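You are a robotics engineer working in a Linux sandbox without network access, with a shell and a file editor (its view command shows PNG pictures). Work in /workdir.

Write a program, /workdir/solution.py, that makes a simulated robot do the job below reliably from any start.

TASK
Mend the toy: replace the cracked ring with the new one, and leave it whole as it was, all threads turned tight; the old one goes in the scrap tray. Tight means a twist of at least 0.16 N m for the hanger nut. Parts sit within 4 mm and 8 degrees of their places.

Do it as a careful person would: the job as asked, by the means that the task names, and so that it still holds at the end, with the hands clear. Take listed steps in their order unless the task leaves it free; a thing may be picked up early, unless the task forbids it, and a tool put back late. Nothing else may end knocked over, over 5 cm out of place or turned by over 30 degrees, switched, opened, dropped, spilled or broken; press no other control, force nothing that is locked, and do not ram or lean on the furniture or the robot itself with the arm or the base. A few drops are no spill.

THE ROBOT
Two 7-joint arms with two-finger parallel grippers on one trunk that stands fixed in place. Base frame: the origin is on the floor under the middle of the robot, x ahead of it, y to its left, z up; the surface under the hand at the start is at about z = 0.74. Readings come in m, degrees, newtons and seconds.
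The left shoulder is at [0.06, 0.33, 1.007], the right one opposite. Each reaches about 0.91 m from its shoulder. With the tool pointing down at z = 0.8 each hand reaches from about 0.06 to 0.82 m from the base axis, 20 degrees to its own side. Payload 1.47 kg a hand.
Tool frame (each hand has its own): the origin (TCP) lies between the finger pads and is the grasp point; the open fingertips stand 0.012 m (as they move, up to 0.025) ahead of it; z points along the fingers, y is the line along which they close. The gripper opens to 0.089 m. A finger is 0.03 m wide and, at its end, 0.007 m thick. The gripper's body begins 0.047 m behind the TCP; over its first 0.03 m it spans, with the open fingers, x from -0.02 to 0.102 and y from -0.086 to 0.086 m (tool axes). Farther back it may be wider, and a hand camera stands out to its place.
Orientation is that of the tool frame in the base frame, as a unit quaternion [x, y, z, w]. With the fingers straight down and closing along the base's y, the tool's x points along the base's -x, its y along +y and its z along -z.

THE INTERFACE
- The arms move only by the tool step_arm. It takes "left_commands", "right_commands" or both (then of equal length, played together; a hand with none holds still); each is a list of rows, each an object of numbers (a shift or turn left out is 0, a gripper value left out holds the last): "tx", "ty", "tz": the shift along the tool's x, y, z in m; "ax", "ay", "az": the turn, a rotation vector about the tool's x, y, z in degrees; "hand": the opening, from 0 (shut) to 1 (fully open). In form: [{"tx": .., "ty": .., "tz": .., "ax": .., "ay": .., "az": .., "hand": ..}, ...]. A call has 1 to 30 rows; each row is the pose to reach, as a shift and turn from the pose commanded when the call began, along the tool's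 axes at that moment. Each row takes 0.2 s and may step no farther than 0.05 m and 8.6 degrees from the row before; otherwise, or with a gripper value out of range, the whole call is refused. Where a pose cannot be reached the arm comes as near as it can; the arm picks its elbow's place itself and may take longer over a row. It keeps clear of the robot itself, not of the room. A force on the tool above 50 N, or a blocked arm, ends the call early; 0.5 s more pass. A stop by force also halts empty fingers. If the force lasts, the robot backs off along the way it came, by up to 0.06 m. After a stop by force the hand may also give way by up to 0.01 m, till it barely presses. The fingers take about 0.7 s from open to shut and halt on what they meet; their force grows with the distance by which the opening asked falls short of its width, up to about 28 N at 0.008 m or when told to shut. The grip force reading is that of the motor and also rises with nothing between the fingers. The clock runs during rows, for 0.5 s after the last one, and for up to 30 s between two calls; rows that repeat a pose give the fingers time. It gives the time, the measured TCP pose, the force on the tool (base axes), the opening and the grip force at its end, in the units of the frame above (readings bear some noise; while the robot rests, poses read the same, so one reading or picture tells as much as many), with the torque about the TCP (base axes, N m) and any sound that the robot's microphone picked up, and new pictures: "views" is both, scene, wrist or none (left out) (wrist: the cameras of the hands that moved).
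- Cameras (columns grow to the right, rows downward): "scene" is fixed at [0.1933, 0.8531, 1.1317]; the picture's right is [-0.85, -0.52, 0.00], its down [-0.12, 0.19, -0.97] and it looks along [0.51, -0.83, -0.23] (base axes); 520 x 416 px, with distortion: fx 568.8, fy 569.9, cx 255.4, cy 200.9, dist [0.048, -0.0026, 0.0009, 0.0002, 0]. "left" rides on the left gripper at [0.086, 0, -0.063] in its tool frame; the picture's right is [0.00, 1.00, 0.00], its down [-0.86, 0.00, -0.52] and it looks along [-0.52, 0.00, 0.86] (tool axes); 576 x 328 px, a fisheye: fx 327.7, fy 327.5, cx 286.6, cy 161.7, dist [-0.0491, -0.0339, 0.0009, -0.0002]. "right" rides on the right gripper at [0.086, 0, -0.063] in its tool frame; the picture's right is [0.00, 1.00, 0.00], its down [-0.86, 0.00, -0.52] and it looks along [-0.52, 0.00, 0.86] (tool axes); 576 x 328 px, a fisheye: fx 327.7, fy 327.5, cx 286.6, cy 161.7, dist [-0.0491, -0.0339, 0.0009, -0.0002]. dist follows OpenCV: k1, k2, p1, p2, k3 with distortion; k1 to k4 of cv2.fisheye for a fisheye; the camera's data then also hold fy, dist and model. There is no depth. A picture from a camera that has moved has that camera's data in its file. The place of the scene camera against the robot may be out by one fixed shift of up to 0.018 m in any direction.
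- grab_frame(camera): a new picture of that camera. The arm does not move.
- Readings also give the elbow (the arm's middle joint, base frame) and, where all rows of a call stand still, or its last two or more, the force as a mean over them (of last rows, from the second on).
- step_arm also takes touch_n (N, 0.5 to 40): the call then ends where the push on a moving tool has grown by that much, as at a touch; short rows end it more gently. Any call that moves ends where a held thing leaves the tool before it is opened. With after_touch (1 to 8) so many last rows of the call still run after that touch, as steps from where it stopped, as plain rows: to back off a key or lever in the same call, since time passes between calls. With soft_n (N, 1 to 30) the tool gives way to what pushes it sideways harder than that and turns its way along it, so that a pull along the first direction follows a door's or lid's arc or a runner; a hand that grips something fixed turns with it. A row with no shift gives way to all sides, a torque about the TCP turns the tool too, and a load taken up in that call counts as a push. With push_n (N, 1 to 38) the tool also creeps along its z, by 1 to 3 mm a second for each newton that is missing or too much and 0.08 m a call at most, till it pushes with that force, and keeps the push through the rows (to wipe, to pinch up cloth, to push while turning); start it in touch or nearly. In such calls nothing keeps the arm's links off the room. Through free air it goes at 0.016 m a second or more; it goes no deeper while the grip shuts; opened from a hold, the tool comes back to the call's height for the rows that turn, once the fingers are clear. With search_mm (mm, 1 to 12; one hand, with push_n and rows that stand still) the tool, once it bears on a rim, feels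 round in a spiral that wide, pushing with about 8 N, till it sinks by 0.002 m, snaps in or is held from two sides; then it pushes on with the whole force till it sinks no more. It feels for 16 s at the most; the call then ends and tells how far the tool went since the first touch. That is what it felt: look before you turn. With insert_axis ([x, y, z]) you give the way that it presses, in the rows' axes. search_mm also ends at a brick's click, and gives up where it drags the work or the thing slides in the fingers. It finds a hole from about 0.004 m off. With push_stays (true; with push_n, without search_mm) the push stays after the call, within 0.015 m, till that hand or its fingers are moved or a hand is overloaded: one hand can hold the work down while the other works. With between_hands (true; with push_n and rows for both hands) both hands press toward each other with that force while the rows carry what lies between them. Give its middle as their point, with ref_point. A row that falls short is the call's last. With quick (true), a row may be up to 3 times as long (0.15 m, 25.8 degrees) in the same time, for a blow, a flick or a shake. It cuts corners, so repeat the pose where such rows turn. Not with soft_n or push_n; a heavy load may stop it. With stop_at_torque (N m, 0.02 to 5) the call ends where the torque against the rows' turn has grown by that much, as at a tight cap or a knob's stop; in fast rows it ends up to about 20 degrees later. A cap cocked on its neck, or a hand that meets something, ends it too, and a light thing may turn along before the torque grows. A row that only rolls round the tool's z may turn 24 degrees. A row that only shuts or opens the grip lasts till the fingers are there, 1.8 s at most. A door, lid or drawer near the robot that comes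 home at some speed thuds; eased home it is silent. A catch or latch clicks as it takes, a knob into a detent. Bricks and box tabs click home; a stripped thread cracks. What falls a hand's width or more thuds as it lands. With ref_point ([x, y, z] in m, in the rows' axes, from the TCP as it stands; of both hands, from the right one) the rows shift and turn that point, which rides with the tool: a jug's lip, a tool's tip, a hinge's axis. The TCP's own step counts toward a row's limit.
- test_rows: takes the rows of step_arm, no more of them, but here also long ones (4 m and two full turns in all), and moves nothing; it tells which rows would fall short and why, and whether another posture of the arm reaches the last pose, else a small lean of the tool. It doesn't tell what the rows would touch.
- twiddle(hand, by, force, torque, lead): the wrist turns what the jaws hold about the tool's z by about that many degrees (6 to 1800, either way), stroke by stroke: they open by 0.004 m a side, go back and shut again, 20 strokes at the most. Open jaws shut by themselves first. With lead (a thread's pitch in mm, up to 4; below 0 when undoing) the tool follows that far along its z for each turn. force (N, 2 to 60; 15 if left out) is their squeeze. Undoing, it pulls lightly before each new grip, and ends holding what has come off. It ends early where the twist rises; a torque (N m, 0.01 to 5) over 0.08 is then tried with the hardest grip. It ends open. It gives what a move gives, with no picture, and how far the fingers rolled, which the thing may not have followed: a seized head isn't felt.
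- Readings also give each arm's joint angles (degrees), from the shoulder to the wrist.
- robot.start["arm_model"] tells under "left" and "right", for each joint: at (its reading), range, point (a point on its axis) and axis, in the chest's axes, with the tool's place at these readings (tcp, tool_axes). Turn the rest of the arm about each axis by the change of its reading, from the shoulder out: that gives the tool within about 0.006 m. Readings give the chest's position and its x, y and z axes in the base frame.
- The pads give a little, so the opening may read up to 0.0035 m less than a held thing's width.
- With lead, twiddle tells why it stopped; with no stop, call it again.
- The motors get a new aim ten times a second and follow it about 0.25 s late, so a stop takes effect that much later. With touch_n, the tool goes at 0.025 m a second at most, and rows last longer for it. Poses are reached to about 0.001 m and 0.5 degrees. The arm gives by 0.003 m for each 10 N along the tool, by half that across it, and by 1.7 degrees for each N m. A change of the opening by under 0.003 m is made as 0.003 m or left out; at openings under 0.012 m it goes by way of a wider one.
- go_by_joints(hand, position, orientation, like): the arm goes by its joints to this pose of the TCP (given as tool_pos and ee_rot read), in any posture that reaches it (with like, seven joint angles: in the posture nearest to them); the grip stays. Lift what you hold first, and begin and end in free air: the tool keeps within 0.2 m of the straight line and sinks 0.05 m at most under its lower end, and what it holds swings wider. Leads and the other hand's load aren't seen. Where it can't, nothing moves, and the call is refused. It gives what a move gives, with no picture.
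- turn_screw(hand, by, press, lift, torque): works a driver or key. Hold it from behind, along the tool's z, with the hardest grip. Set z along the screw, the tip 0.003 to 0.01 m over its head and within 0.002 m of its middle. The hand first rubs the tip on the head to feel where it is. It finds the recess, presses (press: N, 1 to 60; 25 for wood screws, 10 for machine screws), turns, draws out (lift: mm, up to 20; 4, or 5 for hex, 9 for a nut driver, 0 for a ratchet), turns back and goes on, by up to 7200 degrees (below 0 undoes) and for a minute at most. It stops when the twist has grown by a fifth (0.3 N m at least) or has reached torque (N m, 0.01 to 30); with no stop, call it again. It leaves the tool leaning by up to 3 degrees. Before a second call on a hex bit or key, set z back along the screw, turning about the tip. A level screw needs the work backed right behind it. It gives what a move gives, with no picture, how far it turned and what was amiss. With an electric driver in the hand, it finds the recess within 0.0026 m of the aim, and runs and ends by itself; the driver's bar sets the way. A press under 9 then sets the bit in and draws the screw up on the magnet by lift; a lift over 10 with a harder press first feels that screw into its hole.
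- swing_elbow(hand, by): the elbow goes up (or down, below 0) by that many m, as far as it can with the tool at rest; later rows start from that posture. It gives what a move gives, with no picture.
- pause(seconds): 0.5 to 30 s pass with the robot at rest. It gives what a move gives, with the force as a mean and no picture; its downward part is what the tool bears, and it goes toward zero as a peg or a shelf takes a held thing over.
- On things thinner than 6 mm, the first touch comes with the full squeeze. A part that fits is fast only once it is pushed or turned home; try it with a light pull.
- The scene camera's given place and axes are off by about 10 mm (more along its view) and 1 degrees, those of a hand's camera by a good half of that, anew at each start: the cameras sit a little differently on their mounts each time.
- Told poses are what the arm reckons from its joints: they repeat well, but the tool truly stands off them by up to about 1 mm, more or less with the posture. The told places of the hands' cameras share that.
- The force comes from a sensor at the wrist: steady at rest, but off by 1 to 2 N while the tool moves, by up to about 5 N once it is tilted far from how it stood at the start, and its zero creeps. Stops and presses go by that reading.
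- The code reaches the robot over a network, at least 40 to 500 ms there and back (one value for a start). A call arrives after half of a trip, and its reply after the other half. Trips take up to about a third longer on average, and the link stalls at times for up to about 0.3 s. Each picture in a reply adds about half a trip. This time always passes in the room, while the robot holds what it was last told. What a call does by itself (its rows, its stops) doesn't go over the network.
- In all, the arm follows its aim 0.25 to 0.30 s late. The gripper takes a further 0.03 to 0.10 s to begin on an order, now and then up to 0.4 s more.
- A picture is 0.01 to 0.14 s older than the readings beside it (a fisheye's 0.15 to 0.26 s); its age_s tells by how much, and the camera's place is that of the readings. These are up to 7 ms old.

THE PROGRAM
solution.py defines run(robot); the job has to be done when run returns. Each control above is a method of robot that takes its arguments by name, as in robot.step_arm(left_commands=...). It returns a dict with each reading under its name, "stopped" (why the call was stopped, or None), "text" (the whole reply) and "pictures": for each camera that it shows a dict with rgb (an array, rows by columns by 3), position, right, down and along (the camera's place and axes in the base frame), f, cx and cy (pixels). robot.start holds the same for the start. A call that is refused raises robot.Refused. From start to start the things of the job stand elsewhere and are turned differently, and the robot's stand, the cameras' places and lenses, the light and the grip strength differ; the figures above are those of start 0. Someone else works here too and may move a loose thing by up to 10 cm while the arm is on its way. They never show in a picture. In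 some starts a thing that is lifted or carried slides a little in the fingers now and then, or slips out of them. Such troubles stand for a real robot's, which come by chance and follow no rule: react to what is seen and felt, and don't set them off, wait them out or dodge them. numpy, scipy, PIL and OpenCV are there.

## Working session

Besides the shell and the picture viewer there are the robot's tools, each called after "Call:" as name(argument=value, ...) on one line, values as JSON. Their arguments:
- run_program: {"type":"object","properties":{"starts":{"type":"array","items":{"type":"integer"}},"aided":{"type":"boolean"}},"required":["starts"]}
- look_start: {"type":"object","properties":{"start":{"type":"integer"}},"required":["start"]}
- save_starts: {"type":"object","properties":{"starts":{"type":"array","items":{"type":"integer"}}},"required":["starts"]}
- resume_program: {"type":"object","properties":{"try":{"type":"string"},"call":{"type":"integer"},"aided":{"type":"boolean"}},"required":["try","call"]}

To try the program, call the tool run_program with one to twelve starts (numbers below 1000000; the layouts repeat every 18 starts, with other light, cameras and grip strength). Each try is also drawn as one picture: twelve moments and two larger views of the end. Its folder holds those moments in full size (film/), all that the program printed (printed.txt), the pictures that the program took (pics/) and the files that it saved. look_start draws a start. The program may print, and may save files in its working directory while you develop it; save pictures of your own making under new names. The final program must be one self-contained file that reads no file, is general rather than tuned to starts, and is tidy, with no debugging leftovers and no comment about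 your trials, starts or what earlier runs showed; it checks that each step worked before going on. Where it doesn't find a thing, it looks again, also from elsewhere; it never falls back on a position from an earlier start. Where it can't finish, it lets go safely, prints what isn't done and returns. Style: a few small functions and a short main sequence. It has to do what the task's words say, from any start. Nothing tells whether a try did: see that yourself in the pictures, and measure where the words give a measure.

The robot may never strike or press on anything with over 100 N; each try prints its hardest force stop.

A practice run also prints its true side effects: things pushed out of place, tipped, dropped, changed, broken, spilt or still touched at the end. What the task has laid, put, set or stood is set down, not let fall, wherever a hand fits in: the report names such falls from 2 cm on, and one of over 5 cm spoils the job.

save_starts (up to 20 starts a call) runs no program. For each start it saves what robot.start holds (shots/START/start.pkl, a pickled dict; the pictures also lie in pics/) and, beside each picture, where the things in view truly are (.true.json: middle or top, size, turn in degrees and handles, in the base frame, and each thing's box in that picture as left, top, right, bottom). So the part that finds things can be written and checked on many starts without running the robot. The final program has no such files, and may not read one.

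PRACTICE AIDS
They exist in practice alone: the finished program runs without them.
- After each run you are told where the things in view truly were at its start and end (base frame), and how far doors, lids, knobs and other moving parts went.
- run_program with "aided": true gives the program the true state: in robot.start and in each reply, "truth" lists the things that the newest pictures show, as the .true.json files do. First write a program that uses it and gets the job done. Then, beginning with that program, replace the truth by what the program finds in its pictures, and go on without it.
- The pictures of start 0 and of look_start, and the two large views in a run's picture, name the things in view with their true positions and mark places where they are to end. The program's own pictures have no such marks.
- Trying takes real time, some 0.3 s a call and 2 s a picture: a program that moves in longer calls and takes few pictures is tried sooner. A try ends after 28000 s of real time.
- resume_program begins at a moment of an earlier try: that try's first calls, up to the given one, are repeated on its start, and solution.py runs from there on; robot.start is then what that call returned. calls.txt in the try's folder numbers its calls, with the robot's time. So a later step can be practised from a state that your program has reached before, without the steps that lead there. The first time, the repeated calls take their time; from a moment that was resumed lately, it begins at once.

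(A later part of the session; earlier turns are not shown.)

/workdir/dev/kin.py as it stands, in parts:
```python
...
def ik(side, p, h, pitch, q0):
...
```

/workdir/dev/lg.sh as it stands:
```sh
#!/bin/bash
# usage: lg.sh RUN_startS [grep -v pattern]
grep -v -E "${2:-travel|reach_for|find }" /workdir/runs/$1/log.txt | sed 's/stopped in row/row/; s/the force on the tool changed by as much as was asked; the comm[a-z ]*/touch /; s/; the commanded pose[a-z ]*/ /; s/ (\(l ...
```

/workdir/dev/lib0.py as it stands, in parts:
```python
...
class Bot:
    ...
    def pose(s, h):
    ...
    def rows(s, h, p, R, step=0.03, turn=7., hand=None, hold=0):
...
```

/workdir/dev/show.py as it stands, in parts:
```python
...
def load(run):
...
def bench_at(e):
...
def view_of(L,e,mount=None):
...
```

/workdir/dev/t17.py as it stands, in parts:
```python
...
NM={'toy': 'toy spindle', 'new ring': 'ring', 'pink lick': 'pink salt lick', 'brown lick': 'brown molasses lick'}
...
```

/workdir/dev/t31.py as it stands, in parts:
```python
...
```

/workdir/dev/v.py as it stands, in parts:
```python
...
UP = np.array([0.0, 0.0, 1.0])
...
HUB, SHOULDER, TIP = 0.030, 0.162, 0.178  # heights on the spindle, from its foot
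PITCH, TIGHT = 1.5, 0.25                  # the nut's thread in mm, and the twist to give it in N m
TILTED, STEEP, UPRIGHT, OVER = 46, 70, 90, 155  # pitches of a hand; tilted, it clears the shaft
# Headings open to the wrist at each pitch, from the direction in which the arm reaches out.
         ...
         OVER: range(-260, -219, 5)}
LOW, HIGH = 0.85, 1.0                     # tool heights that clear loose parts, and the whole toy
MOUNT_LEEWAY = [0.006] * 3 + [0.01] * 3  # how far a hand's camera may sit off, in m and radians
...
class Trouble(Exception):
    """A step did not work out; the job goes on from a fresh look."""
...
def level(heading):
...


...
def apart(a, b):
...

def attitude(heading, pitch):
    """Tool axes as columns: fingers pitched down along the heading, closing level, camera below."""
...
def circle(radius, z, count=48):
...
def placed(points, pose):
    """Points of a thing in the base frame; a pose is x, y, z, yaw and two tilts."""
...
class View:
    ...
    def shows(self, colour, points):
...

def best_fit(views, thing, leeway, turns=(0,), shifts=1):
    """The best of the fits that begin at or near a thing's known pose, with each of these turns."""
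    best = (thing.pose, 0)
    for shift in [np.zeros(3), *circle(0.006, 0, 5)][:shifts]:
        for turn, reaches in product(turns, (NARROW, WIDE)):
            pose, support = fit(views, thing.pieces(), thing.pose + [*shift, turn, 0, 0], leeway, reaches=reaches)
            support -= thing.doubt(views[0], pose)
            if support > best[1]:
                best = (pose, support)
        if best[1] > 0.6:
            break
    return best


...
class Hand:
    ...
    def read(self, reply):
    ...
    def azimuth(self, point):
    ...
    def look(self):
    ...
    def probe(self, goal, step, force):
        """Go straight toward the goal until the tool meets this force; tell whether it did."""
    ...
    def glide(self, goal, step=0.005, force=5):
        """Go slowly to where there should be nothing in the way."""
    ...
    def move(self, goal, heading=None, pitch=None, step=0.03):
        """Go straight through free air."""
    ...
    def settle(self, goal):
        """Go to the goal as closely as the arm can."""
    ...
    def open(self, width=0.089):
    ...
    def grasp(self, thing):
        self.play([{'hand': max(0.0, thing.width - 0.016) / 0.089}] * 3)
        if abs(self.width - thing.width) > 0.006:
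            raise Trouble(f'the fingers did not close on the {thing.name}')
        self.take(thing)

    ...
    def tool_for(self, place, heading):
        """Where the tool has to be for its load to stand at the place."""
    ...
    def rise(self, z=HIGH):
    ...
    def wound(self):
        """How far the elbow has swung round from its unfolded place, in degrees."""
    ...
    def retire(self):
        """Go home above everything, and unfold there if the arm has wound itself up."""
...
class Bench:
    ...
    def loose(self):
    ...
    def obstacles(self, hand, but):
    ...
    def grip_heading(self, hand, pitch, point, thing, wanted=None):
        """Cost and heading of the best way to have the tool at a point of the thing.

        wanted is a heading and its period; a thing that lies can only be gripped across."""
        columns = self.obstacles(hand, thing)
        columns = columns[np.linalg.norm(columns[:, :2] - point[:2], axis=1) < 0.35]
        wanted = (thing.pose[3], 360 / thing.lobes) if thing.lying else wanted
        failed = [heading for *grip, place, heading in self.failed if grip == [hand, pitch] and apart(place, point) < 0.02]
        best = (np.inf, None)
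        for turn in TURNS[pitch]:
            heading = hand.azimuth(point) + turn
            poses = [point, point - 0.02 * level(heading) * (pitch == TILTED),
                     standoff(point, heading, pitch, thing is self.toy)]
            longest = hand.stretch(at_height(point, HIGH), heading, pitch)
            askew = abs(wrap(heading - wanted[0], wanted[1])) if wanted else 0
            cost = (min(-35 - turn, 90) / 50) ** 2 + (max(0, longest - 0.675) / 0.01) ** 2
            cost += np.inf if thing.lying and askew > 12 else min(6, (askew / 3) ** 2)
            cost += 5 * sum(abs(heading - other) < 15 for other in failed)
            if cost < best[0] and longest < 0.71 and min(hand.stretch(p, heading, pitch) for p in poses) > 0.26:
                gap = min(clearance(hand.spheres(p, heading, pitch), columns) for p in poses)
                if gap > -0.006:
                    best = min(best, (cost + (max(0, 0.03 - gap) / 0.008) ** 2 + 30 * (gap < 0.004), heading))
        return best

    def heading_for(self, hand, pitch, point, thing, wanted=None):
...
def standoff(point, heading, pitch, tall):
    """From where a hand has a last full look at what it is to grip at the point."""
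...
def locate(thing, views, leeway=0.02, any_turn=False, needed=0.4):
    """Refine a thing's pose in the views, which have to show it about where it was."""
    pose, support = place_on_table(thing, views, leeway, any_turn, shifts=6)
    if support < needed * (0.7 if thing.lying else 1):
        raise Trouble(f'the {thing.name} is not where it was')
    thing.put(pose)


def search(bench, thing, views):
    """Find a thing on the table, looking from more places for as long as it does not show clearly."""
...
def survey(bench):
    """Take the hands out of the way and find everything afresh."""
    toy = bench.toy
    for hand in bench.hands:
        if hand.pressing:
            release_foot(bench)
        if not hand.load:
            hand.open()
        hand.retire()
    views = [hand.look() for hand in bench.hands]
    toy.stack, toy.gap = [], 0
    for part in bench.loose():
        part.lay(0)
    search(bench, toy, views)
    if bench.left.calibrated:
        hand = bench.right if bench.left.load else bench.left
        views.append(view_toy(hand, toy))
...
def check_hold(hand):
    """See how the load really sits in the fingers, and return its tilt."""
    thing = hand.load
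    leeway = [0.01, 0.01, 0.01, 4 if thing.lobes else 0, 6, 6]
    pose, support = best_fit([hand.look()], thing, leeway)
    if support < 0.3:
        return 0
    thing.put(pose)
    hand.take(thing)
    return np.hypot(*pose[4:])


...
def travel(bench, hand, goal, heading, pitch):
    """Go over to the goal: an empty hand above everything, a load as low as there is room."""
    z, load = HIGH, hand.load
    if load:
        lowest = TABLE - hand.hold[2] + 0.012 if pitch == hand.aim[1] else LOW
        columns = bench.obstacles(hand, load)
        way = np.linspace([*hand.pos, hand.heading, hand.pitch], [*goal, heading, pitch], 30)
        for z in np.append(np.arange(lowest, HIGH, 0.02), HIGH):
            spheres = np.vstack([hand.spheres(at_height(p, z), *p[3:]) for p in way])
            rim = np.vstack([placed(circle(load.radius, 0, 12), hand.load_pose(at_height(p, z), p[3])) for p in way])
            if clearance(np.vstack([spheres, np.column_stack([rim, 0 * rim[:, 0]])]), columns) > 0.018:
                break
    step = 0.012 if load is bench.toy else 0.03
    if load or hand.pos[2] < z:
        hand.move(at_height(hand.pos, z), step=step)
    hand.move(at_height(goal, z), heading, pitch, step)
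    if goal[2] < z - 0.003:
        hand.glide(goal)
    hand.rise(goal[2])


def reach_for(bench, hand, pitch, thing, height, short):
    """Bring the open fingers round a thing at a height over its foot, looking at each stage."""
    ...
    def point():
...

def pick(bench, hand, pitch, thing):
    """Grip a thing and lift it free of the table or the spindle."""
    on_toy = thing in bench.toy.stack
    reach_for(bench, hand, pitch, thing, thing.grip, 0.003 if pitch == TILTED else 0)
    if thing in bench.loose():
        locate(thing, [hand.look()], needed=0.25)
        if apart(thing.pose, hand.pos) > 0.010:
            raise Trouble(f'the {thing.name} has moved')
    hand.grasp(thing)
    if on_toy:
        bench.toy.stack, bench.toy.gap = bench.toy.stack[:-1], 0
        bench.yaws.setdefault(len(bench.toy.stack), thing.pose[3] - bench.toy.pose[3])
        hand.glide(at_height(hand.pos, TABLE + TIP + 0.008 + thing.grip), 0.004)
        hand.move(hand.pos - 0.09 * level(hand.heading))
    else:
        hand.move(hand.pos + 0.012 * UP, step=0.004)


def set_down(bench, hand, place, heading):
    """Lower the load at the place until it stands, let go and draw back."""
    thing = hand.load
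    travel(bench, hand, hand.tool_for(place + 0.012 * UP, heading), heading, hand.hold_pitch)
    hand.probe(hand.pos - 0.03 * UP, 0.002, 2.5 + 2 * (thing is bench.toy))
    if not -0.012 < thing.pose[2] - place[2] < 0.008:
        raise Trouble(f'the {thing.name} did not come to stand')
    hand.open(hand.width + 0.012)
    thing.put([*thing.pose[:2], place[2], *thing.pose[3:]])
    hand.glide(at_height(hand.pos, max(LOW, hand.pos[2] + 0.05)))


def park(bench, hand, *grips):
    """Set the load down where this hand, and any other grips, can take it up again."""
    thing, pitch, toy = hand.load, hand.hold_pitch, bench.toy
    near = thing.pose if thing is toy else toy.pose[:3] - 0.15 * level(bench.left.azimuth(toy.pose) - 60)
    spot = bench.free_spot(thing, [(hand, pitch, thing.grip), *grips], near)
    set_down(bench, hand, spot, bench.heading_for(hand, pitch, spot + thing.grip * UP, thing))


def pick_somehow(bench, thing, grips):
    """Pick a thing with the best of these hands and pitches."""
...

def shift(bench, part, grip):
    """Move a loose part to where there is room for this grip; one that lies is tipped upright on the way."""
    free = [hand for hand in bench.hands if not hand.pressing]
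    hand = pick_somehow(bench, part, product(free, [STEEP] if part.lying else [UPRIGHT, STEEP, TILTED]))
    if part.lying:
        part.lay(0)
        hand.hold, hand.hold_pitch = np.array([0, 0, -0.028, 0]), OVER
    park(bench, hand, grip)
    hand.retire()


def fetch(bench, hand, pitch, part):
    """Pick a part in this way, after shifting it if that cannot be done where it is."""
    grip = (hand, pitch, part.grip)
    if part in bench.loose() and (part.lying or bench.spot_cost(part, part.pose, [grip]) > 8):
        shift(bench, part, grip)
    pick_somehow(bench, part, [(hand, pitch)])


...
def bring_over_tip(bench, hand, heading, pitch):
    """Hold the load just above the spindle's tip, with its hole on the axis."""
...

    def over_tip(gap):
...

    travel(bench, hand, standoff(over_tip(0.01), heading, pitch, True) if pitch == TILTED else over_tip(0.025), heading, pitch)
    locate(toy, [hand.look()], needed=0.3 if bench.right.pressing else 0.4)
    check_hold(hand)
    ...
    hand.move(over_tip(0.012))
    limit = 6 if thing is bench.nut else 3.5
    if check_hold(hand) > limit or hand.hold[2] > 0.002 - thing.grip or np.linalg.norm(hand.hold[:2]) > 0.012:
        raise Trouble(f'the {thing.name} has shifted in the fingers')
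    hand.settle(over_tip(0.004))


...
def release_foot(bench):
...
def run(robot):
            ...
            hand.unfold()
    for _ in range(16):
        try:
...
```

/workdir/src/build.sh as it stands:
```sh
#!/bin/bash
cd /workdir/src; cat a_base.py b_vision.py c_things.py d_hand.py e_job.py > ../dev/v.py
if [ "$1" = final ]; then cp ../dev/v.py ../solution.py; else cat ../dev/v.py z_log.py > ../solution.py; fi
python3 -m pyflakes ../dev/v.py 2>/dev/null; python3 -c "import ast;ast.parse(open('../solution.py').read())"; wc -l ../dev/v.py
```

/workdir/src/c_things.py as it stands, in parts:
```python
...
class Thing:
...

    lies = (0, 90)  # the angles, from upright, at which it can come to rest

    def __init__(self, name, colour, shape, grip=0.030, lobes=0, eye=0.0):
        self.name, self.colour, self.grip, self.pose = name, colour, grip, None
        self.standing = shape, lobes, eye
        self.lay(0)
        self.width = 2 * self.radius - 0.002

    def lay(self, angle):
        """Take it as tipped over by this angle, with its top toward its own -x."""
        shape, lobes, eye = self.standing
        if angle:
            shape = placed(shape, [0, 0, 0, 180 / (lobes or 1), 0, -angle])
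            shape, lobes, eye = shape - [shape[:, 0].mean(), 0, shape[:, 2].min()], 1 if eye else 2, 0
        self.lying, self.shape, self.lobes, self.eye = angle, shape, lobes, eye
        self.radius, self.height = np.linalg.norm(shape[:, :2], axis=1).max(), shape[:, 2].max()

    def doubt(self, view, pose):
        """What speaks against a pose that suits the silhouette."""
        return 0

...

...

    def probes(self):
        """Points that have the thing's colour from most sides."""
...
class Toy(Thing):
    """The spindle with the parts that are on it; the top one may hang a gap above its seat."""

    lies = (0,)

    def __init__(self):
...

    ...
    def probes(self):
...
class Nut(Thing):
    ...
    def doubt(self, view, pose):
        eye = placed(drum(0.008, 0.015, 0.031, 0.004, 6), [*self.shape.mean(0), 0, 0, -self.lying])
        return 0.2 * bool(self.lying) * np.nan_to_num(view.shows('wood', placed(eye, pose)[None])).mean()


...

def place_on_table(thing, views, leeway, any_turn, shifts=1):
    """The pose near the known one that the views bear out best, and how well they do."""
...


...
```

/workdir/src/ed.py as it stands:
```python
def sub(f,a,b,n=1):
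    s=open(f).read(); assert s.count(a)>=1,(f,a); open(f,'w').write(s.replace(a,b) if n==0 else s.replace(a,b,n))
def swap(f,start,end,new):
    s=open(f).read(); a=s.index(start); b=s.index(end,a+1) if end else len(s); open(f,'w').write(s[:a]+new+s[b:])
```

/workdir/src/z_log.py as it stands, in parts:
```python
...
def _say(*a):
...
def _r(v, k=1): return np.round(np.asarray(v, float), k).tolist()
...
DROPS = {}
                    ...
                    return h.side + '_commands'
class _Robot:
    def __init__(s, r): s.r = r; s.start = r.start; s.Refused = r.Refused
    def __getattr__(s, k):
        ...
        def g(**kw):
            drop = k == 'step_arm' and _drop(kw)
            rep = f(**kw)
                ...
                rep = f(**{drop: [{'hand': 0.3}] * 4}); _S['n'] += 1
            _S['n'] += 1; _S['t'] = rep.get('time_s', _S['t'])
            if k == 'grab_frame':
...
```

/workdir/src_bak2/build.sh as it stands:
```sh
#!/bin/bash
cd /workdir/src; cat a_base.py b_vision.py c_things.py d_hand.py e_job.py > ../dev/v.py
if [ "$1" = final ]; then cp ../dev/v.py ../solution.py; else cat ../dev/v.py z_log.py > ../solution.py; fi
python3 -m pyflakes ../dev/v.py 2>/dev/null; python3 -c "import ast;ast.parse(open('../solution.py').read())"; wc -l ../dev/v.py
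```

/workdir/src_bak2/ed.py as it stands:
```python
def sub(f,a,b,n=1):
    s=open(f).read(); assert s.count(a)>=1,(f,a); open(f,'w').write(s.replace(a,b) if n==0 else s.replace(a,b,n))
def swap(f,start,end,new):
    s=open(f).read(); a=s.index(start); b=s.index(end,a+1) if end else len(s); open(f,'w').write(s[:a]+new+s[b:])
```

```bash
cd /workdir; dev/lg.sh 021_start6 "find (toy|scrap|pink|brown|yellow|hanger|crack)|locate toy|stack|mend|reach_for" 200 | sed -n '/put_on/,$p' | head -64 | cut -c1-170
```

```text
 193 538.3 put_on new ring
 195 544.4 pick left 46 new ring
 196 547.2 travel l [0.654, 0.388, 1.0] -76 70 [-18, 23, 7, 83, 18, 74, 87]
 198 548.6 locate new ring [0.6784, 0.2883] 0.84 err [-0.6, 0.3, -0.0] yaw -1 ty -112.0 tilt 0
 202 559.6 travel l [0.669, 0.33, 0.85] -78 46 [-24, 37, 12, 94, 44, 60, 63]
 203 559.6 locate new ring [0.6787, 0.289] 0.72 err [-0.3, 1.0, -0.0] yaw -2 ty -112.0 tilt 0
 207 567.9 locate new ring [0.6778, 0.291] 0.52 err [-1.2, 3.0, -0.0] yaw -1 ty -112.0 tilt 0
 209 571.7 bring_over_tip left -44.51 46
 211 575.1 * step_arm left row 7: the held thing left the tool [0.5563, 0.206, 0.8413] [0.4, 0.5, -2.0] 0.0364 
 211 575.1 TROUBLE travel the new ring slipped from the fingers support [0.5, 0.52, 0.5, 0.52] [[-16.0, 11.0, 28.0, 135.0, 100.0, 18.0, 51.0], [5.0, -18.0, 3.0, 116.0, 1.
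 211 575.1 survey
 212 576.5 ~ ring ([0.568, 0.198, 0.767], -19.0, 90) -> ([0.572, 0.197, 0.768], -19.0, 90)
 215 583.2 * go_by_joints left [0.44, 0.3904, 1.0803] [0.5, -0.2, 0.1] 0.0888 
 222 591.5 find new ring [0.573, 0.196, 0.74, 71.501] 0.75 LYING 90
 222 591.5 make_room
 222 591.5 shift new ring
 223 600.2 pick left 70 new ring
 224 603.9 travel l [0.597, 0.293, 1.0] -105 70 [0, 17, -4, 91, 20, 80, 66]
 226 604.9 locate new ring [0.5715, 0.1967] 0.66 err [-0.5, -0.3, 11.0] yaw 85 ty -19.0 tilt 90
 230 616.5 travel l [0.571, 0.197, 0.85] -104 70 [7, 21, 1, 111, 25, 53, 67]
 231 616.5 locate new ring [0.5725, 0.1975] 0.44 err [0.5, 0.5, 11.0] yaw -88 ty -19.0 tilt 90
 232 621.1 * step_arm left row 18: touch [0.5734, 0.197, 0.7754] [-1.0, 0.2, 0.6] 0.0893 
 232 621.1 survey
 242 637.2 find new ring [0.572, 0.197, 0.74, 71.37] 0.73 LYING 90
 242 637.2 make_room
 242 637.2 shift new ring
 243 645.8 pick left 70 new ring
 244 649.4 travel l [0.598, 0.294, 1.0] -105 70 [-1, 17, -4, 90, 20, 80, 66]
 246 650.4 locate new ring [0.5712, 0.1968] 0.7 err [-0.8, -0.2, 11.0] yaw 85 ty -19.0 tilt 90
 250 661.9 travel l [0.572, 0.197, 0.85] -105 70 [7, 21, 1, 111, 24, 54, 68]
 251 661.9 locate new ring [0.5725, 0.1976] 0.45 err [0.5, 0.6, 11.0] yaw -88 ty -19.0 tilt 90
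 252 666.5 * step_arm left row 18: touch [0.5732, 0.1969, 0.7761] [-0.4, 0.3, 0.7] 0.0888 
 252 666.5 survey
 262 682.6 find new ring [0.573, 0.196, 0.74, 70.689] 0.74 LYING 90
 262 682.6 make_room
 262 682.6 shift new ring
 263 703.7 pick left 70 new ring
 264 707.2 travel l [0.59, 0.294, 1.001] -99 70 [0, 14, -5, 95, 21, 77, 70]
 266 708.2 locate new ring [0.5714, 0.1971] 0.7 err [-0.6, 0.1, 11.0] yaw 87 ty -19.0 tilt 90
 269 718.5 travel l [0.571, 0.197, 0.85] -109 70 [7, 22, 1, 109, 23, 56, 64]
 270 718.5 locate new ring [0.5719, 0.198] 0.46 err [-0.1, 1.0, 11.0] yaw -88 ty -19.0 tilt 90
 271 722.9 * step_arm left row 17: touch [0.574, 0.1974, 0.7764] [-1.0, 0.7, 1.1] 0.0888 
 271 722.9 survey
 281 739.0 find new ring [0.573, 0.197, 0.74, 72.21] 0.73 LYING 90
 281 739.0 make_room
 281 739.0 shift new ring
 282 753.7 pick left 70 new ring
 283 757.4 travel l [0.598, 0.293, 0.999] -105 70 [-1, 17, -4, 91, 20, 80, 66]
 285 758.4 locate new ring [0.5713, 0.1968] 0.67 err [-0.7, -0.2, 11.0] yaw 81 ty -19.0 tilt 90
 289 770.0 travel l [0.571, 0.197, 0.85] -109 70 [6, 22, 2, 109, 23, 56, 64]
 290 770.0 locate new ring [0.572, 0.1981] 0.47 err [0.0, 1.1, 11.0] yaw -87 ty -19.0 tilt 90
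 291 774.6 * step_arm left row 18: touch [0.5733, 0.198, 0.7759] [-0.9, 0.6, 1.2] 0.0888 
 291 774.6 survey
 301 790.7 find new ring [0.573, 0.196, 0.74, 71.412] 0.78 LYING 90
 301 790.7 make_room
 301 790.7 shift new ring
 302 805.4 pick left 70 new ring
 303 809.0 travel l [0.598, 0.293, 1.001] -105 70 [-2, 17, -3, 90, 20, 80, 66]
 305 810.0 locate new ring [0.5716, 0.1972] 0.68 err [-0.4, 0.2, 11.0] yaw 84 ty -19.0 tilt 90
 308 820.4 travel l [0.572, 0.197, 0.851] -105 70 [6, 21, 2, 110, 24, 54, 67]
 309 820.4 locate new ring [0.5726, 0.198] 0.44 err [0.6, 1.0, 11.0] yaw -89 ty -19.0 tilt 90
 312 826.3 locate new ring [0.5726, 0.1977] 0.35 err [0.6, 0.7, 11.0] yaw 89 ty -19.0 tilt 90
 314 830.1 park left
 314 830.1 set_down left [0.61, 0.55, 0.74] -238.2
```

```bash
cd /workdir; dev/lg.sh 021_start5 "XXX" 170 | grep -B9 -A13 "slipped" | head -30; echo;  dev/lg.sh 021_start10 "find (toy|scrap|brown|yellow|hanger|crack|new)" 170 | grep -B5 -A6 "slipped"; echo; dev/lg.sh 021_start4 "find " 170 | grep -B12 -m1 "met some"
```

```text
 260 711.2 pick left 46 yellow roller
 260 711.2 reach_for left 46 yellow roller 0.03 0.003
 262 716.9 travel l [0.439, 0.439, 1.001] -29 70 [-13, -26, -9, 140, 14, 53, 122]
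 264 718.0 locate yellow roller [0.5299, 0.3904] 0.89 err [-0.1, -0.6, 0.0] yaw 0 ty -74.0 tilt 0
 267 728.8 travel l [0.492, 0.411, 0.85] -28 46 [16, -2, -34, 148, 89, 29, 53]
 268 728.8 locate yellow roller [0.531, 0.3897] 0.76 err [1.0, -1.3, 0.0] yaw 1 ty -74.0 tilt 0
 274 741.1 locate yellow roller [0.5301, 0.3904] 0.74 err [0.1, -0.6, 0.0] yaw 1 ty -74.0 tilt 0
 276 745.4 bring_over_tip left -54.3 46
 278 748.9 * step_arm left row 5: the held thing left the tool [0.5809, 0.2713, 0.8421] [0.3, -0.1, 0.2] 0.0367 
 278 748.9 TROUBLE travel the yellow roller slipped from the fingers support [0.76, 0.74, 0.74, 0.74] [[24.0, 14.0, -25.0, 132.0, 90.0, 35.0, 57.0], [26.0, -19.0, -14.0, 
 278 748.9 survey
 285 759.2 find toy [0.66, 0.133, 0.74, 0.0] 0.88 
 288 767.0 locate toy [0.6617, 0.1303] 0.76 err [0.7, -1.7, -0.0] yaw 100 ty -100.0 tilt 0
 288 767.0 stack ['green', 'pink']
 288 767.0 find scrap tray [0.626, -0.149, 0.74, 90.361] 0.88 
 288 767.0 find cracked ring [0.628, -0.156, 0.74, 19.485] 0.72 
 288 767.0 find yellow roller [0.568, 0.317, 0.74, 138.136] 0.78 LYING 90
 288 767.0 find brown lick [0.531, 0.271, 0.74, 0.0] 0.95 
 288 767.0 find hanger nut [0.627, 0.33, 0.74, 0.03] 0.63 
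 288 767.0 mend
 288 767.0 make_room
 288 767.0 shift yellow roller
 289 781.7 pick left 70 yellow roller

 249 625.8 locate pink lick [0.7116, 0.3308] 0.88 err [1.6, 0.8, 0.0] yaw 122 ty -126.0 tilt 0
 253 634.0 locate pink lick [0.7121, 0.3306] 0.52 err [2.1, 0.6, 0.0] yaw 122 ty -126.0 tilt 0
 255 637.6 bring_over_tip left -31.04 46
 257 641.3 * step_arm left row 5: the held thing left the tool [0.6021, 0.2894, 0.9276] [0.4, 0.0, 0.4] 0.0377 
 257 641.3 SOUND ['heard: thud']
 257 641.3 TROUBLE travel the pink lick slipped from the fingers support [0.52, 0.39, 0.52, 0.52] [[10.0, 3.0, -9.0, 132.0, 75.0, 22.0, 82.0], [14.0, -18.0, -4.0, 117.0, 
 257 641.3 survey
 267 654.9 locate toy [0.5645, 0.1942] 0.74 err [1.5, 0.2, 0.0] yaw 114 ty -114.0 tilt 0
 267 654.9 stack ['green']
 267 654.9 find pink lick [0.647, 0.307, 0.74, 0.0] 0.92 
 267 654.9 mend
 267 654.9 make_room
--
 274 677.6 travel l [0.613, 0.333, 0.85] -38 46 [-3, 16, -3, 127, 85, 30, 61]
 275 677.6 locate pink lick [0.6473, 0.3071] 0.92 err [1.3, 1.1, 0.0] yaw 122 ty -122.0 tilt 0
 279 685.7 locate pink lick [0.6486, 0.3065] 0.57 err [2.6, 0.5, 0.0] yaw 122 ty -122.0 tilt 0
 281 689.3 bring_over_tip left -39.04 46
 282 690.5 * step_arm left row 4: the held thing left the tool [0.6441, 0.3087, 0.8452] [0.3, 0.2, 0.1] 0.0384 
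 282 690.5 TROUBLE travel the pink lick slipped from the fingers support [0.56, 0.47, 0.56, 0.57] [[1.0, 20.0, -3.0, 121.0, 86.0, 27.0, 63.0], [14.0, -18.0, -4.0, 116.0, 
 282 690.5 survey
 292 704.6 locate toy [0.5644, 0.1938] 0.66 err [1.4, -0.2, 0.0] yaw 114 ty -114.0 tilt 0
 292 704.6 stack ['green']
 292 704.6 find pink lick [0.664, 0.308, 0.74, 0.0] 0.92 
 292 704.6 mend
 292 704.6 make_room

 79 277.9 release_foot
 80 279.6 * step_arm right row 5: the held thing left the tool [0.6404, 0.0817, 0.7729] [0.6, 0.3, 0.8] 0.0645 
 86 292.1 * go_by_joints right [0.4396, -0.2696, 1.0801] [-0.1, -0.1, -0.1] 0.0889 
 87 293.3 pick left 46 brown lick
 87 293.3 reach_for left 46 brown lick 0.034 0.003
 88 297.1 travel l [0.61, 0.169, 1.0] -58 70 [6, 9, 6, 106, 17, 53, 125]
 90 298.5 locate toy [0.6645, 0.0795] 0.81 err [0.5, -2.5, -0.0] yaw 151 ty -151.0 tilt 0
 94 309.5 travel l [0.616, 0.159, 0.851] -58 46 [0, 20, 12, 121, 77, 28, 65]
 95 309.5 locate toy [0.6634, 0.0807] 0.85 err [-0.6, -1.3, -0.0] yaw 151 ty -151.0 tilt 0
 104 328.6 park left
 104 328.6 set_down left [0.51, 0.27, 0.74] -29.59
 107 335.6 * step_arm left row 11: touch [0.5088, 0.272, 0.7888] [-0.1, 0.6, 0.2] 0.0557 
 107 335.6 TROUBLE travel the left hand met something support [0.81, 0.85, 0.85, 0.85] [[-2.0, 10.0, 6.0, 143.0, 131.0, 22.0, 28.0], [9.0, -18.0, -0.0, 117.0, -0.0, 81.0,
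```

```bash
cd /workdir; python3 - <<'EOF'
import re,glob
for f in sorted(glob.glob('runs/0[12][1569]_*/log.txt')):
    if f<'runs/015': continue
    neg=[];wound=[]
    for l in open(f):
        m=re.search(r'^\s*(\d+).*travel (\w) \[(.*?)\] (-?\d+) (\d+) \[(.*)\]',l)
        if m:
            j=list(map(int,m[6].split(',')))
            if j[5]<0: neg.append((m[1],m[2],m[5],j[5]))
            wound.append(abs(j[2]))
    print(f[5:-8],max(wound),neg[:6], 'refused' in open(f).read())
EOF
grep -h "hold " runs/021*/log.txt | awk '{ $1="";$2=""; print}' | sed 's/err.*//' | sort | awk 'NR%6==0' | head -30; dev/lg.sh 021_start12 "find " 170 | grep -B6 -A4 "TROUBLE"; dev/lg.sh 021_start2 "find " 170 | grep -B6 -A4 "TROUBLE"
```

```text
015_start0 42 [] False
015_start16 120 [] False
016_start38 113 [('184', 'r', '46', -3), ('189', 'r', '46', -17)] False
016_start41 20 [] False
016_start45 35 [] False
016_start47 135 [('188', 'r', '46', -2), ('199', 'r', '46', -15), ('203', 'r', '46', -20), ('208', 'r', '46', -27)] False
016_start48 40 [] False
016_start53 116 [] False
019_start1 76 [('193', 'r', '46', -2), ('205', 'l', '46', -1)] False
019_start10 121 [('225', 'l', '46', -34)] False
019_start13 35 [('180', 'r', '46', -1), ('185', 'r', '46', -7)] False
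019_start14 63 [] False
019_start15 58 [] False
019_start3 61 [] False
019_start6 46 [] False
019_start7 58 [] False
019_start8 63 [] False
021_start10 141 [] False
021_start12 52 [] False
021_start16 97 [] False
021_start2 107 [('183', 'r', '46', -14), ('302', 'l', '46', -37)] False
021_start4 28 [] False
021_start5 34 [] False
021_start6 38 [] False
021_start8 51 [] True
  hold brown lick [4.4, -0.9, -35.0] tilt [0.3, -0.0] w 0.0552 0.64 
  hold cracked ring [2.1, -1.1, -29.1] tilt [-0.2, -0.0] w 0.0521 0.75 
  hold hanger nut [-0.3, -0.9, -33.1] tilt [2.5, 1.3] w 0.0435 0.67 
  hold hanger nut [0.8, 1.0, -29.3] tilt [-0.0, 0.6] w 0.0425 0.63 
  hold hanger nut [1.7, -0.4, -29.3] tilt [1.3, 0.2] w 0.0433 0.7 
  hold new ring [0.3, 0.8, -30.1] tilt [0.6, -0.0] w 0.0528 0.69 
  hold new ring [3.5, 0.5, -30.4] tilt [0.4, -0.2] w 0.0532 0.74 
  hold pink lick [2.2, 0.2, -33.9] tilt [-0.3, 0.1] w 0.0561 0.76 
  hold pink lick [3.6, -0.8, -34.0] tilt [0.4, -0.2] w 0.0552 0.82 
  hold yellow roller [0.8, 0.7, -30.4] tilt [-0.4, -0.8] w 0.054 0.71 
  hold yellow roller [2.2, 0.5, -30.0] tilt [-1.9, -1.3] w 0.0548 0.74 
 285 773.7 reach_for left 46 yellow roller 0.03 0.003
 287 779.1 travel l [0.647, 0.53, 1.0] -51 70 [-27, 25, 2, 81, 20, 70, 97]
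 289 780.3 locate yellow roller [0.7117, 0.4495] 0.92 err [1.7, -1.5, 0.0] yaw 0 ty -144.0 tilt 0
 293 792.9 travel l [0.686, 0.484, 0.849] -53 46 [-35, 38, 12, 92, 48, 52, 70]
 294 792.9 locate yellow roller [0.7121, 0.4492] 0.79 err [2.1, -1.8, 0.0] yaw 1 ty -144.0 tilt 0
 296 801.0 ~ yellow roller ([0.711, 0.451, 0.753], -144.0, 0) -> ([0.756, 0.526, 0.753], -146.0, 0)
 300 805.4 TROUBLE locate the yellow roller is not where it was support [0.0, 0.0, 0.0, 0.0] [[-32.0, 49.0, 14.0, 89.0, 50.0, 44.0, 66.0], [8.0, -18.0, 0.0, 117.0, 0.0, 8
 300 805.4 survey
 310 824.2 locate toy [0.6161, 0.2706] 0.72 err [2.1, -2.4, -0.0] yaw 134 ty -134.0 tilt 0
 310 824.2 stack ['green', 'pink']
 310 824.2 mend
 190 533.6 reach_for right 46 new ring 0.03 0.003
 191 537.2 travel r [0.59, 0.079, 0.998] 22 70 [26, 25, 17, 85, -17, 52, -153]
 193 538.4 locate new ring [0.6832, 0.1162] 0.84 err [-1.8, 1.2, 0.0] yaw 2 ty 99.0 tilt 0
 197 549.4 travel r [0.642, 0.102, 0.85] 20 46 [43, 40, -11, 95, -58, 6, -106]
 198 549.4 locate new ring [0.6854, 0.1162] 0.5 err [0.4, 1.2, 0.0] yaw 2 ty 99.0 tilt 0
 202 558.3 locate new ring [0.6928, 0.1216] 0.3 err [7.8, 6.6, 0.0] yaw -8 ty 99.0 tilt 0
 202 558.3 TROUBLE pick the new ring has moved support [0.29, 0.27, 0.3, 0.3] [[-6.0, -18.0, -3.0, 117.0, -1.0, 81.0, 150.0], [42.0, 57.0, -12.0, 80.0, -57.0, 4.0, -106.0
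 202 558.3 survey
 212 575.0 locate toy [0.682, 0.2388] 0.87 err [1.0, -0.2, -0.0] yaw 36 ty -36.0 tilt 0
 212 575.0 stack []
 212 575.0 mend
```

```bash
cd /workdir/dev; cat > t32.py <<'EOF'
from t17 import *
L=load('021_start4')
for e in L['pics']:
    if e['hand'] and e['hand']['load']=='brown lick' and e['n']<160:
        t=e['truth'].get(NM['brown lick']); h=e['hand']
        if t:
            d=Rotation.from_euler('z',-h['heading'],degrees=True).apply(np.array(t['centre'])-h['pos']); d=attitude(0,46)@attitude(0,h['pitch']).T@d
            print(e['n'],np.round(d*1000),t['tilt'],round(h['pitch']))
# all holds: true offsets
import collections
for d in sorted(glob.glob('/workdir/runs/0[12][1569]_*')):
    if d<'/workdir/runs/015': continue
    out=[]
    for l in open(d+'/log.txt'):
        m=re.search(r'^\s*(\d+).*hold (\w+ \w+) \[(.*?)\] tilt \[(.*?)\] w \S+ (\S+) (err \[.*?\])?.*tilt (\d+)',l)
        if m:
            hz=float(m[3].split(',')[2]); g=34 if 'lick' in m[2] else 30
            if float(m[5])<0.5 or abs(hz+g)>3.5 or int(m[7])>2: out.append((m[1],m[2][:5],m[3],m[5],m[6],m[7]))
    if out: print(d[14:],*out,sep='\n   ')
EOF
python3 t32.py; cat > t33.py <<'EOF'
from t17 import *
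res=[]
for d in sorted(glob.glob('/workdir/runs/02[01]_*')):
    L=pickle.load(open(d+'/log.pkl','rb'))
    for e in L['pics']:
        h=e['hand']
        if h and not h['load'] and h['pos'][2]<0.785:
            b,T=bench_at(e); t=min(b.loose(),key=lambda t:apart(t.pose,h['pos']) if t.pose is not None else 9)
            if apart(t.pose,h['pos'])>0.02: continue
            tr=e['truth'].get(NM.get(t.name,t.name)); v=view_of(L,e)
            res.append((round(float(np.nanmean(v.shows(t.colour,placed(t.probes(),t.pose)[None]))),2),d[14:],e['n'],t.name,round(h['pitch']),tr and round(apart(tr['centre'],t.pose),3)))
res.sort(); print(len(res)); print(*res[:14],sep='\n')
EOF
python3 t33.py
```

```text
113 [  0.   0. -27.] 44 90
125 [  1.  -1. -28.] 43 89
139 [  1.  -0. -28.] 44 90
151 [  0.   0. -28.] 44 90
015_start0
   ('363', 'brown', '4.9, 0.4, -34.7', '0.46', 'err [0.4, -0.7, -0.9]', '0')
   ('366', 'brown', '4.8, 0.3, -34.3', '0.39', 'err [0.6, -0.8, -0.5]', '0')
   ('414', 'hange', '-4.2, 1.9, -24.6', '0.43', 'err [-2.4, 4.6, 3.7]', '1')
   ('469', 'hange', '1.1, 1.2, -26.9', '0.61', 'err [1.1, 0.7, 0.2]', '3')
016_start47
   ('358', 'brown', '6.1, 0.0, -33.7', '0.4', 'err [0.0, -2.4, -0.8]', '0')
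016_start48
   ('335', 'brown', '3.8, -0.5, -33.6', '0.47', 'err [-1.7, -0.5, -0.1]', '0')
016_start53
   ('327', 'brown', '4.3, -0.6, -33.9', '0.46', 'err [-0.7, -0.9, 0.2]', '0')
   ('330', 'brown', '4.3, -1.0, -34.0', '0.45', 'err [-0.5, -1.6, 0.6]', '0')
019_start1
   ('334', 'brown', '3.7, 0.3, -34.4', '0.48', 'err [2.0, -0.4, -0.2]', '0')
019_start14
   ('329', 'brown', '2.6, 2.2, -35.0', '0.44', 'err [0.5, 1.9, -1.6]', '0')
019_start15
   ('324', 'brown', '3.9, 0.6, -33.2', '0.47', 'err [1.2, -0.5, 0.9]', '1')
019_start3
   ('328', 'brown', '5.8, 0.7, -34.4', '0.44', 'err [1.0, 0.2, -0.6]', '0')
   ('331', 'brown', '4.9, 0.6, -35.0', '0.48', 'err [0.2, 0.6, -1.1]', '0')
019_start7
   ('340', 'brown', '3.3, -0.7, -33.3', '0.46', 'err [1.1, -1.3, 1.1]', '0')
019_start8
   ('238', 'new r', '1.5, -0.4, -30.0', '0.78', 'err [0.1, 0.0, 1.3]', '3')
021_start16
   ('111', 'hange', '0.7, -0.7, -34.2', '0.73', 'err [0.7, -1.3, -1.5]', '1')
44
(0.02, '021_start12', 300, 'yellow roller', 46, np.float64(0.088))
(0.48, '020_start13', 166, 'hanger nut', 70, np.float64(0.012))
(0.51, '020_start13', 125, 'hanger nut', 70, np.float64(0.013))
(0.65, '021_start10', 377, 'brown lick', 46, np.float64(0.002))
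(0.67, '021_start12', 360, 'brown lick', 46, np.float64(0.001))
(0.75, '021_start12', 408, 'hanger nut', 90, np.float64(0.0))
(0.76, '021_start2', 378, 'brown lick', 46, np.float64(0.001))
(0.76, '021_start6', 489, 'hanger nut', 90, np.float64(0.001))
(0.77, '021_start6', 371, 'pink lick', 46, np.float64(0.001))
(0.79, '021_start16', 360, 'brown lick', 46, np.float64(0.001))
(0.79, '021_start2', 426, 'hanger nut', 90, np.float64(0.002))
(0.79, '021_start6', 442, 'brown lick', 46, np.float64(0.001))
(0.84, '021_start10', 307, 'pink lick', 46, np.float64(0.001))
(0.85, '021_start10', 427, 'hanger nut', 90, np.float64(0.001))
```

```bash
cd /workdir/dev; cat > t34.py <<'EOF'
from kin import *
import v
for side,s in (('left',1),('right',-1)):
    sh=np.array([0.06,0.33*s,1.007])
    for d,az in ((0.45,0),(0.58,-20),(0.68,-25)):
        az*=s
        for z in (0.77,1.0):
            p=np.array([0.06,0.33*s,z])+d*level(az); out=[]; q=[-az,10,0,110,0,76,150*s]
            q,e=ik(side,p,az-30,90,q)
            if s<0: pass
            for turn in range(-30,-351,-20):
                q,e=ik(side,p,az+turn,120,q); st=np.linalg.norm(p-0.247*attitude(az+turn,120)[:,2]-sh)
                if turn%60==-30%60 or turn<-320: out.append(f"{turn}:{q[3]},{q[4]},{q[5]},{q[6]}{'!' if e>1 else ''}({st:.2f})")
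            print(side[0],d,z,*out)
EOF
python3 t34.py
```

```text
l 0.45 0.77 -30:104,-13,70,163(0.56) -90:127,-42,47,135(0.47) -150:140,-96,14,121(0.35) -210:140,-264,14,239(0.35) -270:127,-318,47,225(0.47) -330:104,-347,70,197(0.56) -350:101,-356,74,186(0.57)
l 0.45 1.0 -30:88,-12,102,157(0.60) -90:115,-30,76,114(0.51) -150:141,-28,38,55(0.41) -210:141,28,38,-55(0.41) -270:115,30,76,-114(0.51) -330:88,12,102,-157(0.60) -350:83,4,105,-172(0.61)
l 0.58 0.77 -30:56,-12,91,158(0.69) -90:95,-37,56,124(0.59) -150:118,-69,15,94(0.48) -210:118,69,15,-94(0.48) -270:95,37,56,-124(0.59) -330:56,12,91,-158(0.69) -350:46,4,98,-172(0.70)
l 0.58 1.0 -30:23,-2,121,147!(0.72) -90:83,-30,81,108(0.63) -150:116,-27,38,53(0.52) -210:116,27,38,-53(0.52) -270:83,30,81,-108(0.63) -330:23,2,121,-147!(0.72) -350:23,0,122,-169!(0.73)
l 0.68 0.77 -30:23,-1,90,152!(0.79) -90:59,-32,69,113(0.69) -150:96,-48,20,73(0.58) -210:96,48,20,-73(0.58) -270:59,32,69,-113(0.69) -330:23,0,90,-152!(0.79) -350:23,0,90,-170!(0.80)
l 0.68 1.0 -30:23,-1,100,147!(0.82) -90:23,-20,100,94(0.72) -150:91,-24,43,48(0.61) -210:91,24,43,-48(0.61) -270:23,19,100,-94(0.72) -330:23,0,100,-147!(0.82) -350:23,0,100,-169!(0.83)
r 0.45 0.77 -30:104,13,70,-163(0.56) -90:127,42,47,-135(0.47) -150:140,96,14,-121(0.35) -210:140,264,14,-239(0.35) -270:127,318,47,-225(0.47) -330:104,347,70,-197(0.56) -350:101,356,74,-186(0.57)
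r 0.45 1.0 -30:88,12,102,-157(0.60) -90:115,30,76,-114(0.51) -150:141,28,38,-55(0.41) -210:141,-28,38,55(0.41) -270:115,-30,76,114(0.51) -330:88,-12,102,157(0.60) -350:83,-4,105,172(0.61)
r 0.58 0.77 -30:56,12,91,-158(0.69) -90:95,37,56,-124(0.59) -150:118,69,15,-94(0.48) -210:118,-69,15,94(0.48) -270:95,-37,56,124(0.59) -330:56,-12,91,158(0.69) -350:46,-4,98,172(0.70)
r 0.58 1.0 -30:23,2,121,-147!(0.72) -90:83,30,81,-108(0.63) -150:116,27,38,-53(0.52) -210:116,-27,38,53(0.52) -270:83,-30,81,108(0.63) -330:23,-1,121,147!(0.72) -350:23,0,122,169!(0.73)
r 0.68 0.77 -30:23,1,90,-152!(0.79) -90:59,32,69,-113(0.69) -150:96,48,20,-73(0.58) -210:96,-48,20,73(0.58) -270:58,-32,69,113(0.69) -330:23,0,90,152!(0.79) -350:23,0,90,170!(0.80)
r 0.68 1.0 -30:23,1,100,-147!(0.82) -90:23,19,100,-94(0.72) -150:91,24,43,-48(0.61) -210:91,-24,43,48(0.61) -270:23,-19,99,94(0.72) -330:23,0,100,147!(0.82) -350:23,0,100,169!(0.83)
```

```bash
cd /workdir/src; cat > p.py <<'EOF'
from ed import *
swap('a_base.py','TILTED, STEEP, UPRIGHT, OVER','LOW, HIGH','''TILTED, STEEP, UPRIGHT, BACK = 46, 70, 90, 120  # pitches of a hand; tilted, it clears the shaft
# Headings open to the wrist at each pitch, from the direction in which the arm reaches out.
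TURNS = {TILTED: range(-80, -13, 2), STEEP: range(-335, -24, 5), UPRIGHT: range(-335, -14, 5), BACK: range(-335, -24, 5)}
''')
swap('b_vision.py','def best_fit','        for turn, reaches','''def best_fit(views, thing, leeway, turns=(0,), shifts=()):
    """The best of the fits that begin at a thing's known pose or shifted from it, with each of these turns."""
    best = (thing.pose, 0)
    for shift in [np.zeros(3), *shifts]:
''')
sub('c_things.py','any_turn, shifts=1)','any_turn, shifts=())')
sub('e_job.py','shifts=6)','shifts=circle(0.006, 0, 5))')
swap('c_things.py','    lies = (0, 90)  #','    def doubt','''    lies = (0, 90)  # the angles, from upright, at which it can come to rest
    lift = 0.028    # how far it is carried above what it has to clear, as it may slide in the fingers

    def __init__(self, name, colour, shape, grip=0.030, lobes=0, eye=0.0):
        self.name, self.colour, self.grip, self.pose = name, colour, grip, None
        self.standing = shape, lobes, eye
        self.lay(0)

    def lay(self, angle):
        """Take it as tipped over by this angle, with its top toward its own x."""
        shape, lobes, eye = self.standing
        if angle:
            shape = placed(shape, [0, 0, 0, 180 / (lobes or 1), 0, angle])
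            shape, lobes, eye = shape - [shape[:, 0].mean(), 0, shape[:, 2].min()], 1 if eye else 2, 0
        self.lying, self.shape, self.lobes, self.eye = angle, shape, lobes, eye
        self.radius, self.height = np.linalg.norm(shape[:, :2], axis=1).max(), shape[:, 2].max()
        self.width = np.ptp(shape[:, 0]) - 0.002

''')
sub('c_things.py','0, 0, -self.lying])','0, 0, self.lying])')
sub('c_things.py','''seat."""

    lies = (0,)
''','''seat."""

    lies, lift = (0,), 0.012
''')
sub('d_hand.py','        if abs(self.width - thing.width) > 0.006:','        if not -0.006 < self.width - thing.width < (0.05 if thing.lying else 0.006):')
swap('e_job.py','        wanted is a heading and','        failed = [','''        wanted is a heading and its period. A thing that lies is best gripped BACK and across, to tip it upright."""
        columns = self.obstacles(hand, thing)
        columns = columns[np.linalg.norm(columns[:, :2] - point[:2], axis=1) < 0.35]
        lying = bool(thing.lying) and thing in self.loose()
        if lying:
            wanted = (thing.pose[3], 360 / thing.lobes if pitch == BACK else 90)
''')
sub('e_job.py','''            cost += np.inf if thing.lying and askew > 12 else min(6, (askew / 3) ** 2)
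            cost += 5 * sum(abs(heading - other) < 15 for other in failed)
''','''            cost += min(6, (askew / 3) ** 2) + 5 * sum(abs(heading - other) < 15 for other in failed)
            if lying:
                cost += 10 if pitch != BACK else np.inf if askew > 10 else 0
''')
sub('e_job.py','''        if hand.pressing:
            release_foot(bench)
        if not hand.load:''','''        if hand.pressing:
            release_foot(bench)
        if hand.load is toy:
            park(bench, hand)
        if not hand.load:''')
sub('e_job.py','best_fit([hand.look()], thing, leeway)','best_fit([hand.look()], thing, leeway, shifts=np.outer([0.007, 0.014, 0.021], -UP))')
sub('e_job.py','TABLE - hand.hold[2] + 0.012 if','TABLE - hand.hold[2] + load.lift if')
sub('e_job.py','np.column_stack([rim, 0 * rim[:, 0]])]), columns)','np.insert(rim, 3, load.lift / 4, axis=1)]), columns)')
swap('e_job.py','def pick(bench','    hand.grasp(thing)','''def pick(bench, hand, pitch, thing):
    """Grip a thing and lift it free of the table or the spindle."""
    on_toy = thing in bench.toy.stack
    reach_for(bench, hand, pitch, thing, thing.grip, {TILTED: 0.003, BACK: -0.008}.get(pitch, 0))
    if thing in bench.loose() and not hand.look().shows(thing.colour, placed(thing.probes(), thing.pose)[None]).mean() > 0.25:
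        raise Trouble(f'the {thing.name} has moved')
''')
sub('e_job.py','TABLE + TIP + 0.008 + thing.grip), 0.004)','TABLE + TIP + thing.lift + thing.grip), 0.004)')
swap('e_job.py','def set_down','    hand.open(hand.width','''def set_down(bench, hand, place, heading):
    """Lower the load at the place until it stands, let go and draw back."""
    thing = hand.load
    travel(bench, hand, hand.tool_for(place + thing.lift * UP, heading), heading, hand.hold_pitch)
    bottom = hand.tool_for(place - 0.014 * UP, heading)
    if not all(hand.probe(bottom, 0.002, 2.5 + 2 * (thing is bench.toy)) for _ in range(2)):
        raise Trouble(f'the {thing.name} did not come to stand')
''')
sub('e_job.py','''    set_down(bench, hand, spot, bench.heading_for(hand, pitch, spot + thing.grip * UP, thing))''','''    wanted = (hand.azimuth(spot) - 120 - hand.hold[3], 360 / thing.lobes) if thing.lying else None
    set_down(bench, hand, spot, bench.heading_for(hand, pitch, spot + thing.grip * UP, thing, wanted))''')
swap('e_job.py','def shift(','def fetch','''def shift(bench, part, grip):
    """Move a loose part to where there is room for this grip; one that lies is tipped upright if it can be."""
    free = [hand for hand in bench.hands if not hand.pressing]
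    hand = pick_somehow(bench, part, product(free, [UPRIGHT, STEEP, BACK if part.lying else TILTED]))
    if hand.hold_pitch == BACK:
        part.lay(0)
        hand.hold, hand.hold_pitch = np.array([0.003, 0, -part.grip, 0]), TILTED
    park(bench, hand, grip)
    hand.retire()
    if part.lying:
        raise Trouble(f'the {part.name} still lies on its side')


''')
swap('e_job.py','    travel(bench, hand, standoff(over_tip','    limit = 6','''    above = over_tip(thing.lift)
    travel(bench, hand, standoff(above, heading, pitch, True) if pitch == TILTED else above, heading, pitch)
    locate(toy, [hand.look()], needed=0.3 if bench.right.pressing else 0.4)
    check_hold(hand)
    hand.rise(over_tip(thing.lift)[2])
    hand.move(over_tip(thing.lift))
''')
sub('e_job.py','''    hand.settle(over_tip(0.004))''','''    hand.glide(over_tip(0.004))
    hand.settle(over_tip(0.004))''')
sub('e_job.py','range(16)','range(24)')
EOF
python3 p.py && ./build.sh && cd ../dev && python3 t31.py; grep -n "hand.probe(hand.pos\|def probe" v.py
```

```text
1197 ../dev/v.py
hanger nut 0.79 [  0.492   0.562   0.74  228.74    0.      0.   ] 115 ([0.482, 0.552, 0.757], 85.0, 111) 4.1
hanger nut 0.75 [  0.709   0.315   0.74  116.818   0.      0.   ] 90 ([0.71, 0.326, 0.754], -7.0, 120) 7.5
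hanger nut 0.64 [  0.755   0.524   0.74  -54.354   0.      0.   ] 90 ([0.765, 0.513, 0.761], 39.0, 90) 9.4
hanger nut 0.64 [  0.616   0.476   0.74  235.241   0.      0.   ] 90 ([0.609, 0.464, 0.761], 141.0, 90) 8.9
hanger nut 0.77 [ 0.607  0.46   0.74  23.03   0.     0.   ] 0 [] 11.9
hanger nut 0.85 [  0.451   0.401   0.74  -12.863   0.      0.   ] 0 ([0.452, 0.402, 0.763], 114.0, 0) 2.0
245:    def probes(self):
282:    def probes(self):
464:    def probe(self, goal, step, force):
1016:    if not hand.probe(hand.pos - 0.015 * UP, 0.003, 3):
1076:    hand.probe(hand.pos - 0.014 * UP, 0.002, 2.5)
1091:    hand.probe(hand.pos - 0.02 * UP, 0.0015, 3)
```

```bash
cd /workdir/src; cat > p.py <<'EOF'
from ed import *
swap('z_log.py','DROPS = ','class _Robot','''DROPS = {'red': 1, 'brown': 1, 'yellow': 1, 'pink': 1, 'pale': 1, 'green': 1}
_RNG = np.random.default_rng()
def _drop(f, kw):
    b = _S['bench']
    for h in b.hands if b else []:
        key = h.side + '_commands'; rows = kw.get(key)
        if rows and h.load and h.load is not b.toy and len(rows) > 5 and 'tx' in rows[0] and DROPS.get(h.load.colour) and 'touch_n' not in kw:
            way = [h.pos + h.axes @ [r['tx'], r['ty'], r['tz']] for r in rows]
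            ok = [i for i, p in enumerate(way) if 0.115 < apart(p, b.toy.pose) < 0.25]
            if ok and apart(way[0], way[-1]) > 0.04 and _RNG.random() < 0.7:
                i = _RNG.choice(ok); DROPS[h.load.colour] -= 1; _say('DROP', h.load.name, _r(way[i], 3))
                h.read(f(**{key: rows[:i + 1]}))
                up = (max(0, 0.84 - h.pos[2]) * UP) @ h.axes; turn = 0 if h.pos[2] > 0.9 else 8 if h.pitch < 60 else -4.4
                f(**{key: [dict(zip(('tx', 'ty', 'tz'), (up * min(1, k / 3)).tolist()), ay=turn * max(0, k - 3)) for k in range(1, 14)]})
                f(**{key: [{'hand': 0.85}] * 3}); _S['n'] += 3
                return f(**{key: [{'hand': 0.05}] * 4})
''')
swap('z_log.py',"            drop = k == 'step_arm'","            _S['n'] += 1; _S['t']","""            rep = k == 'step_arm' and _drop(f, kw) or f(**kw)
""")
EOF
python3 p.py && ./build.sh
```

```text
1197 ../dev/v.py
```

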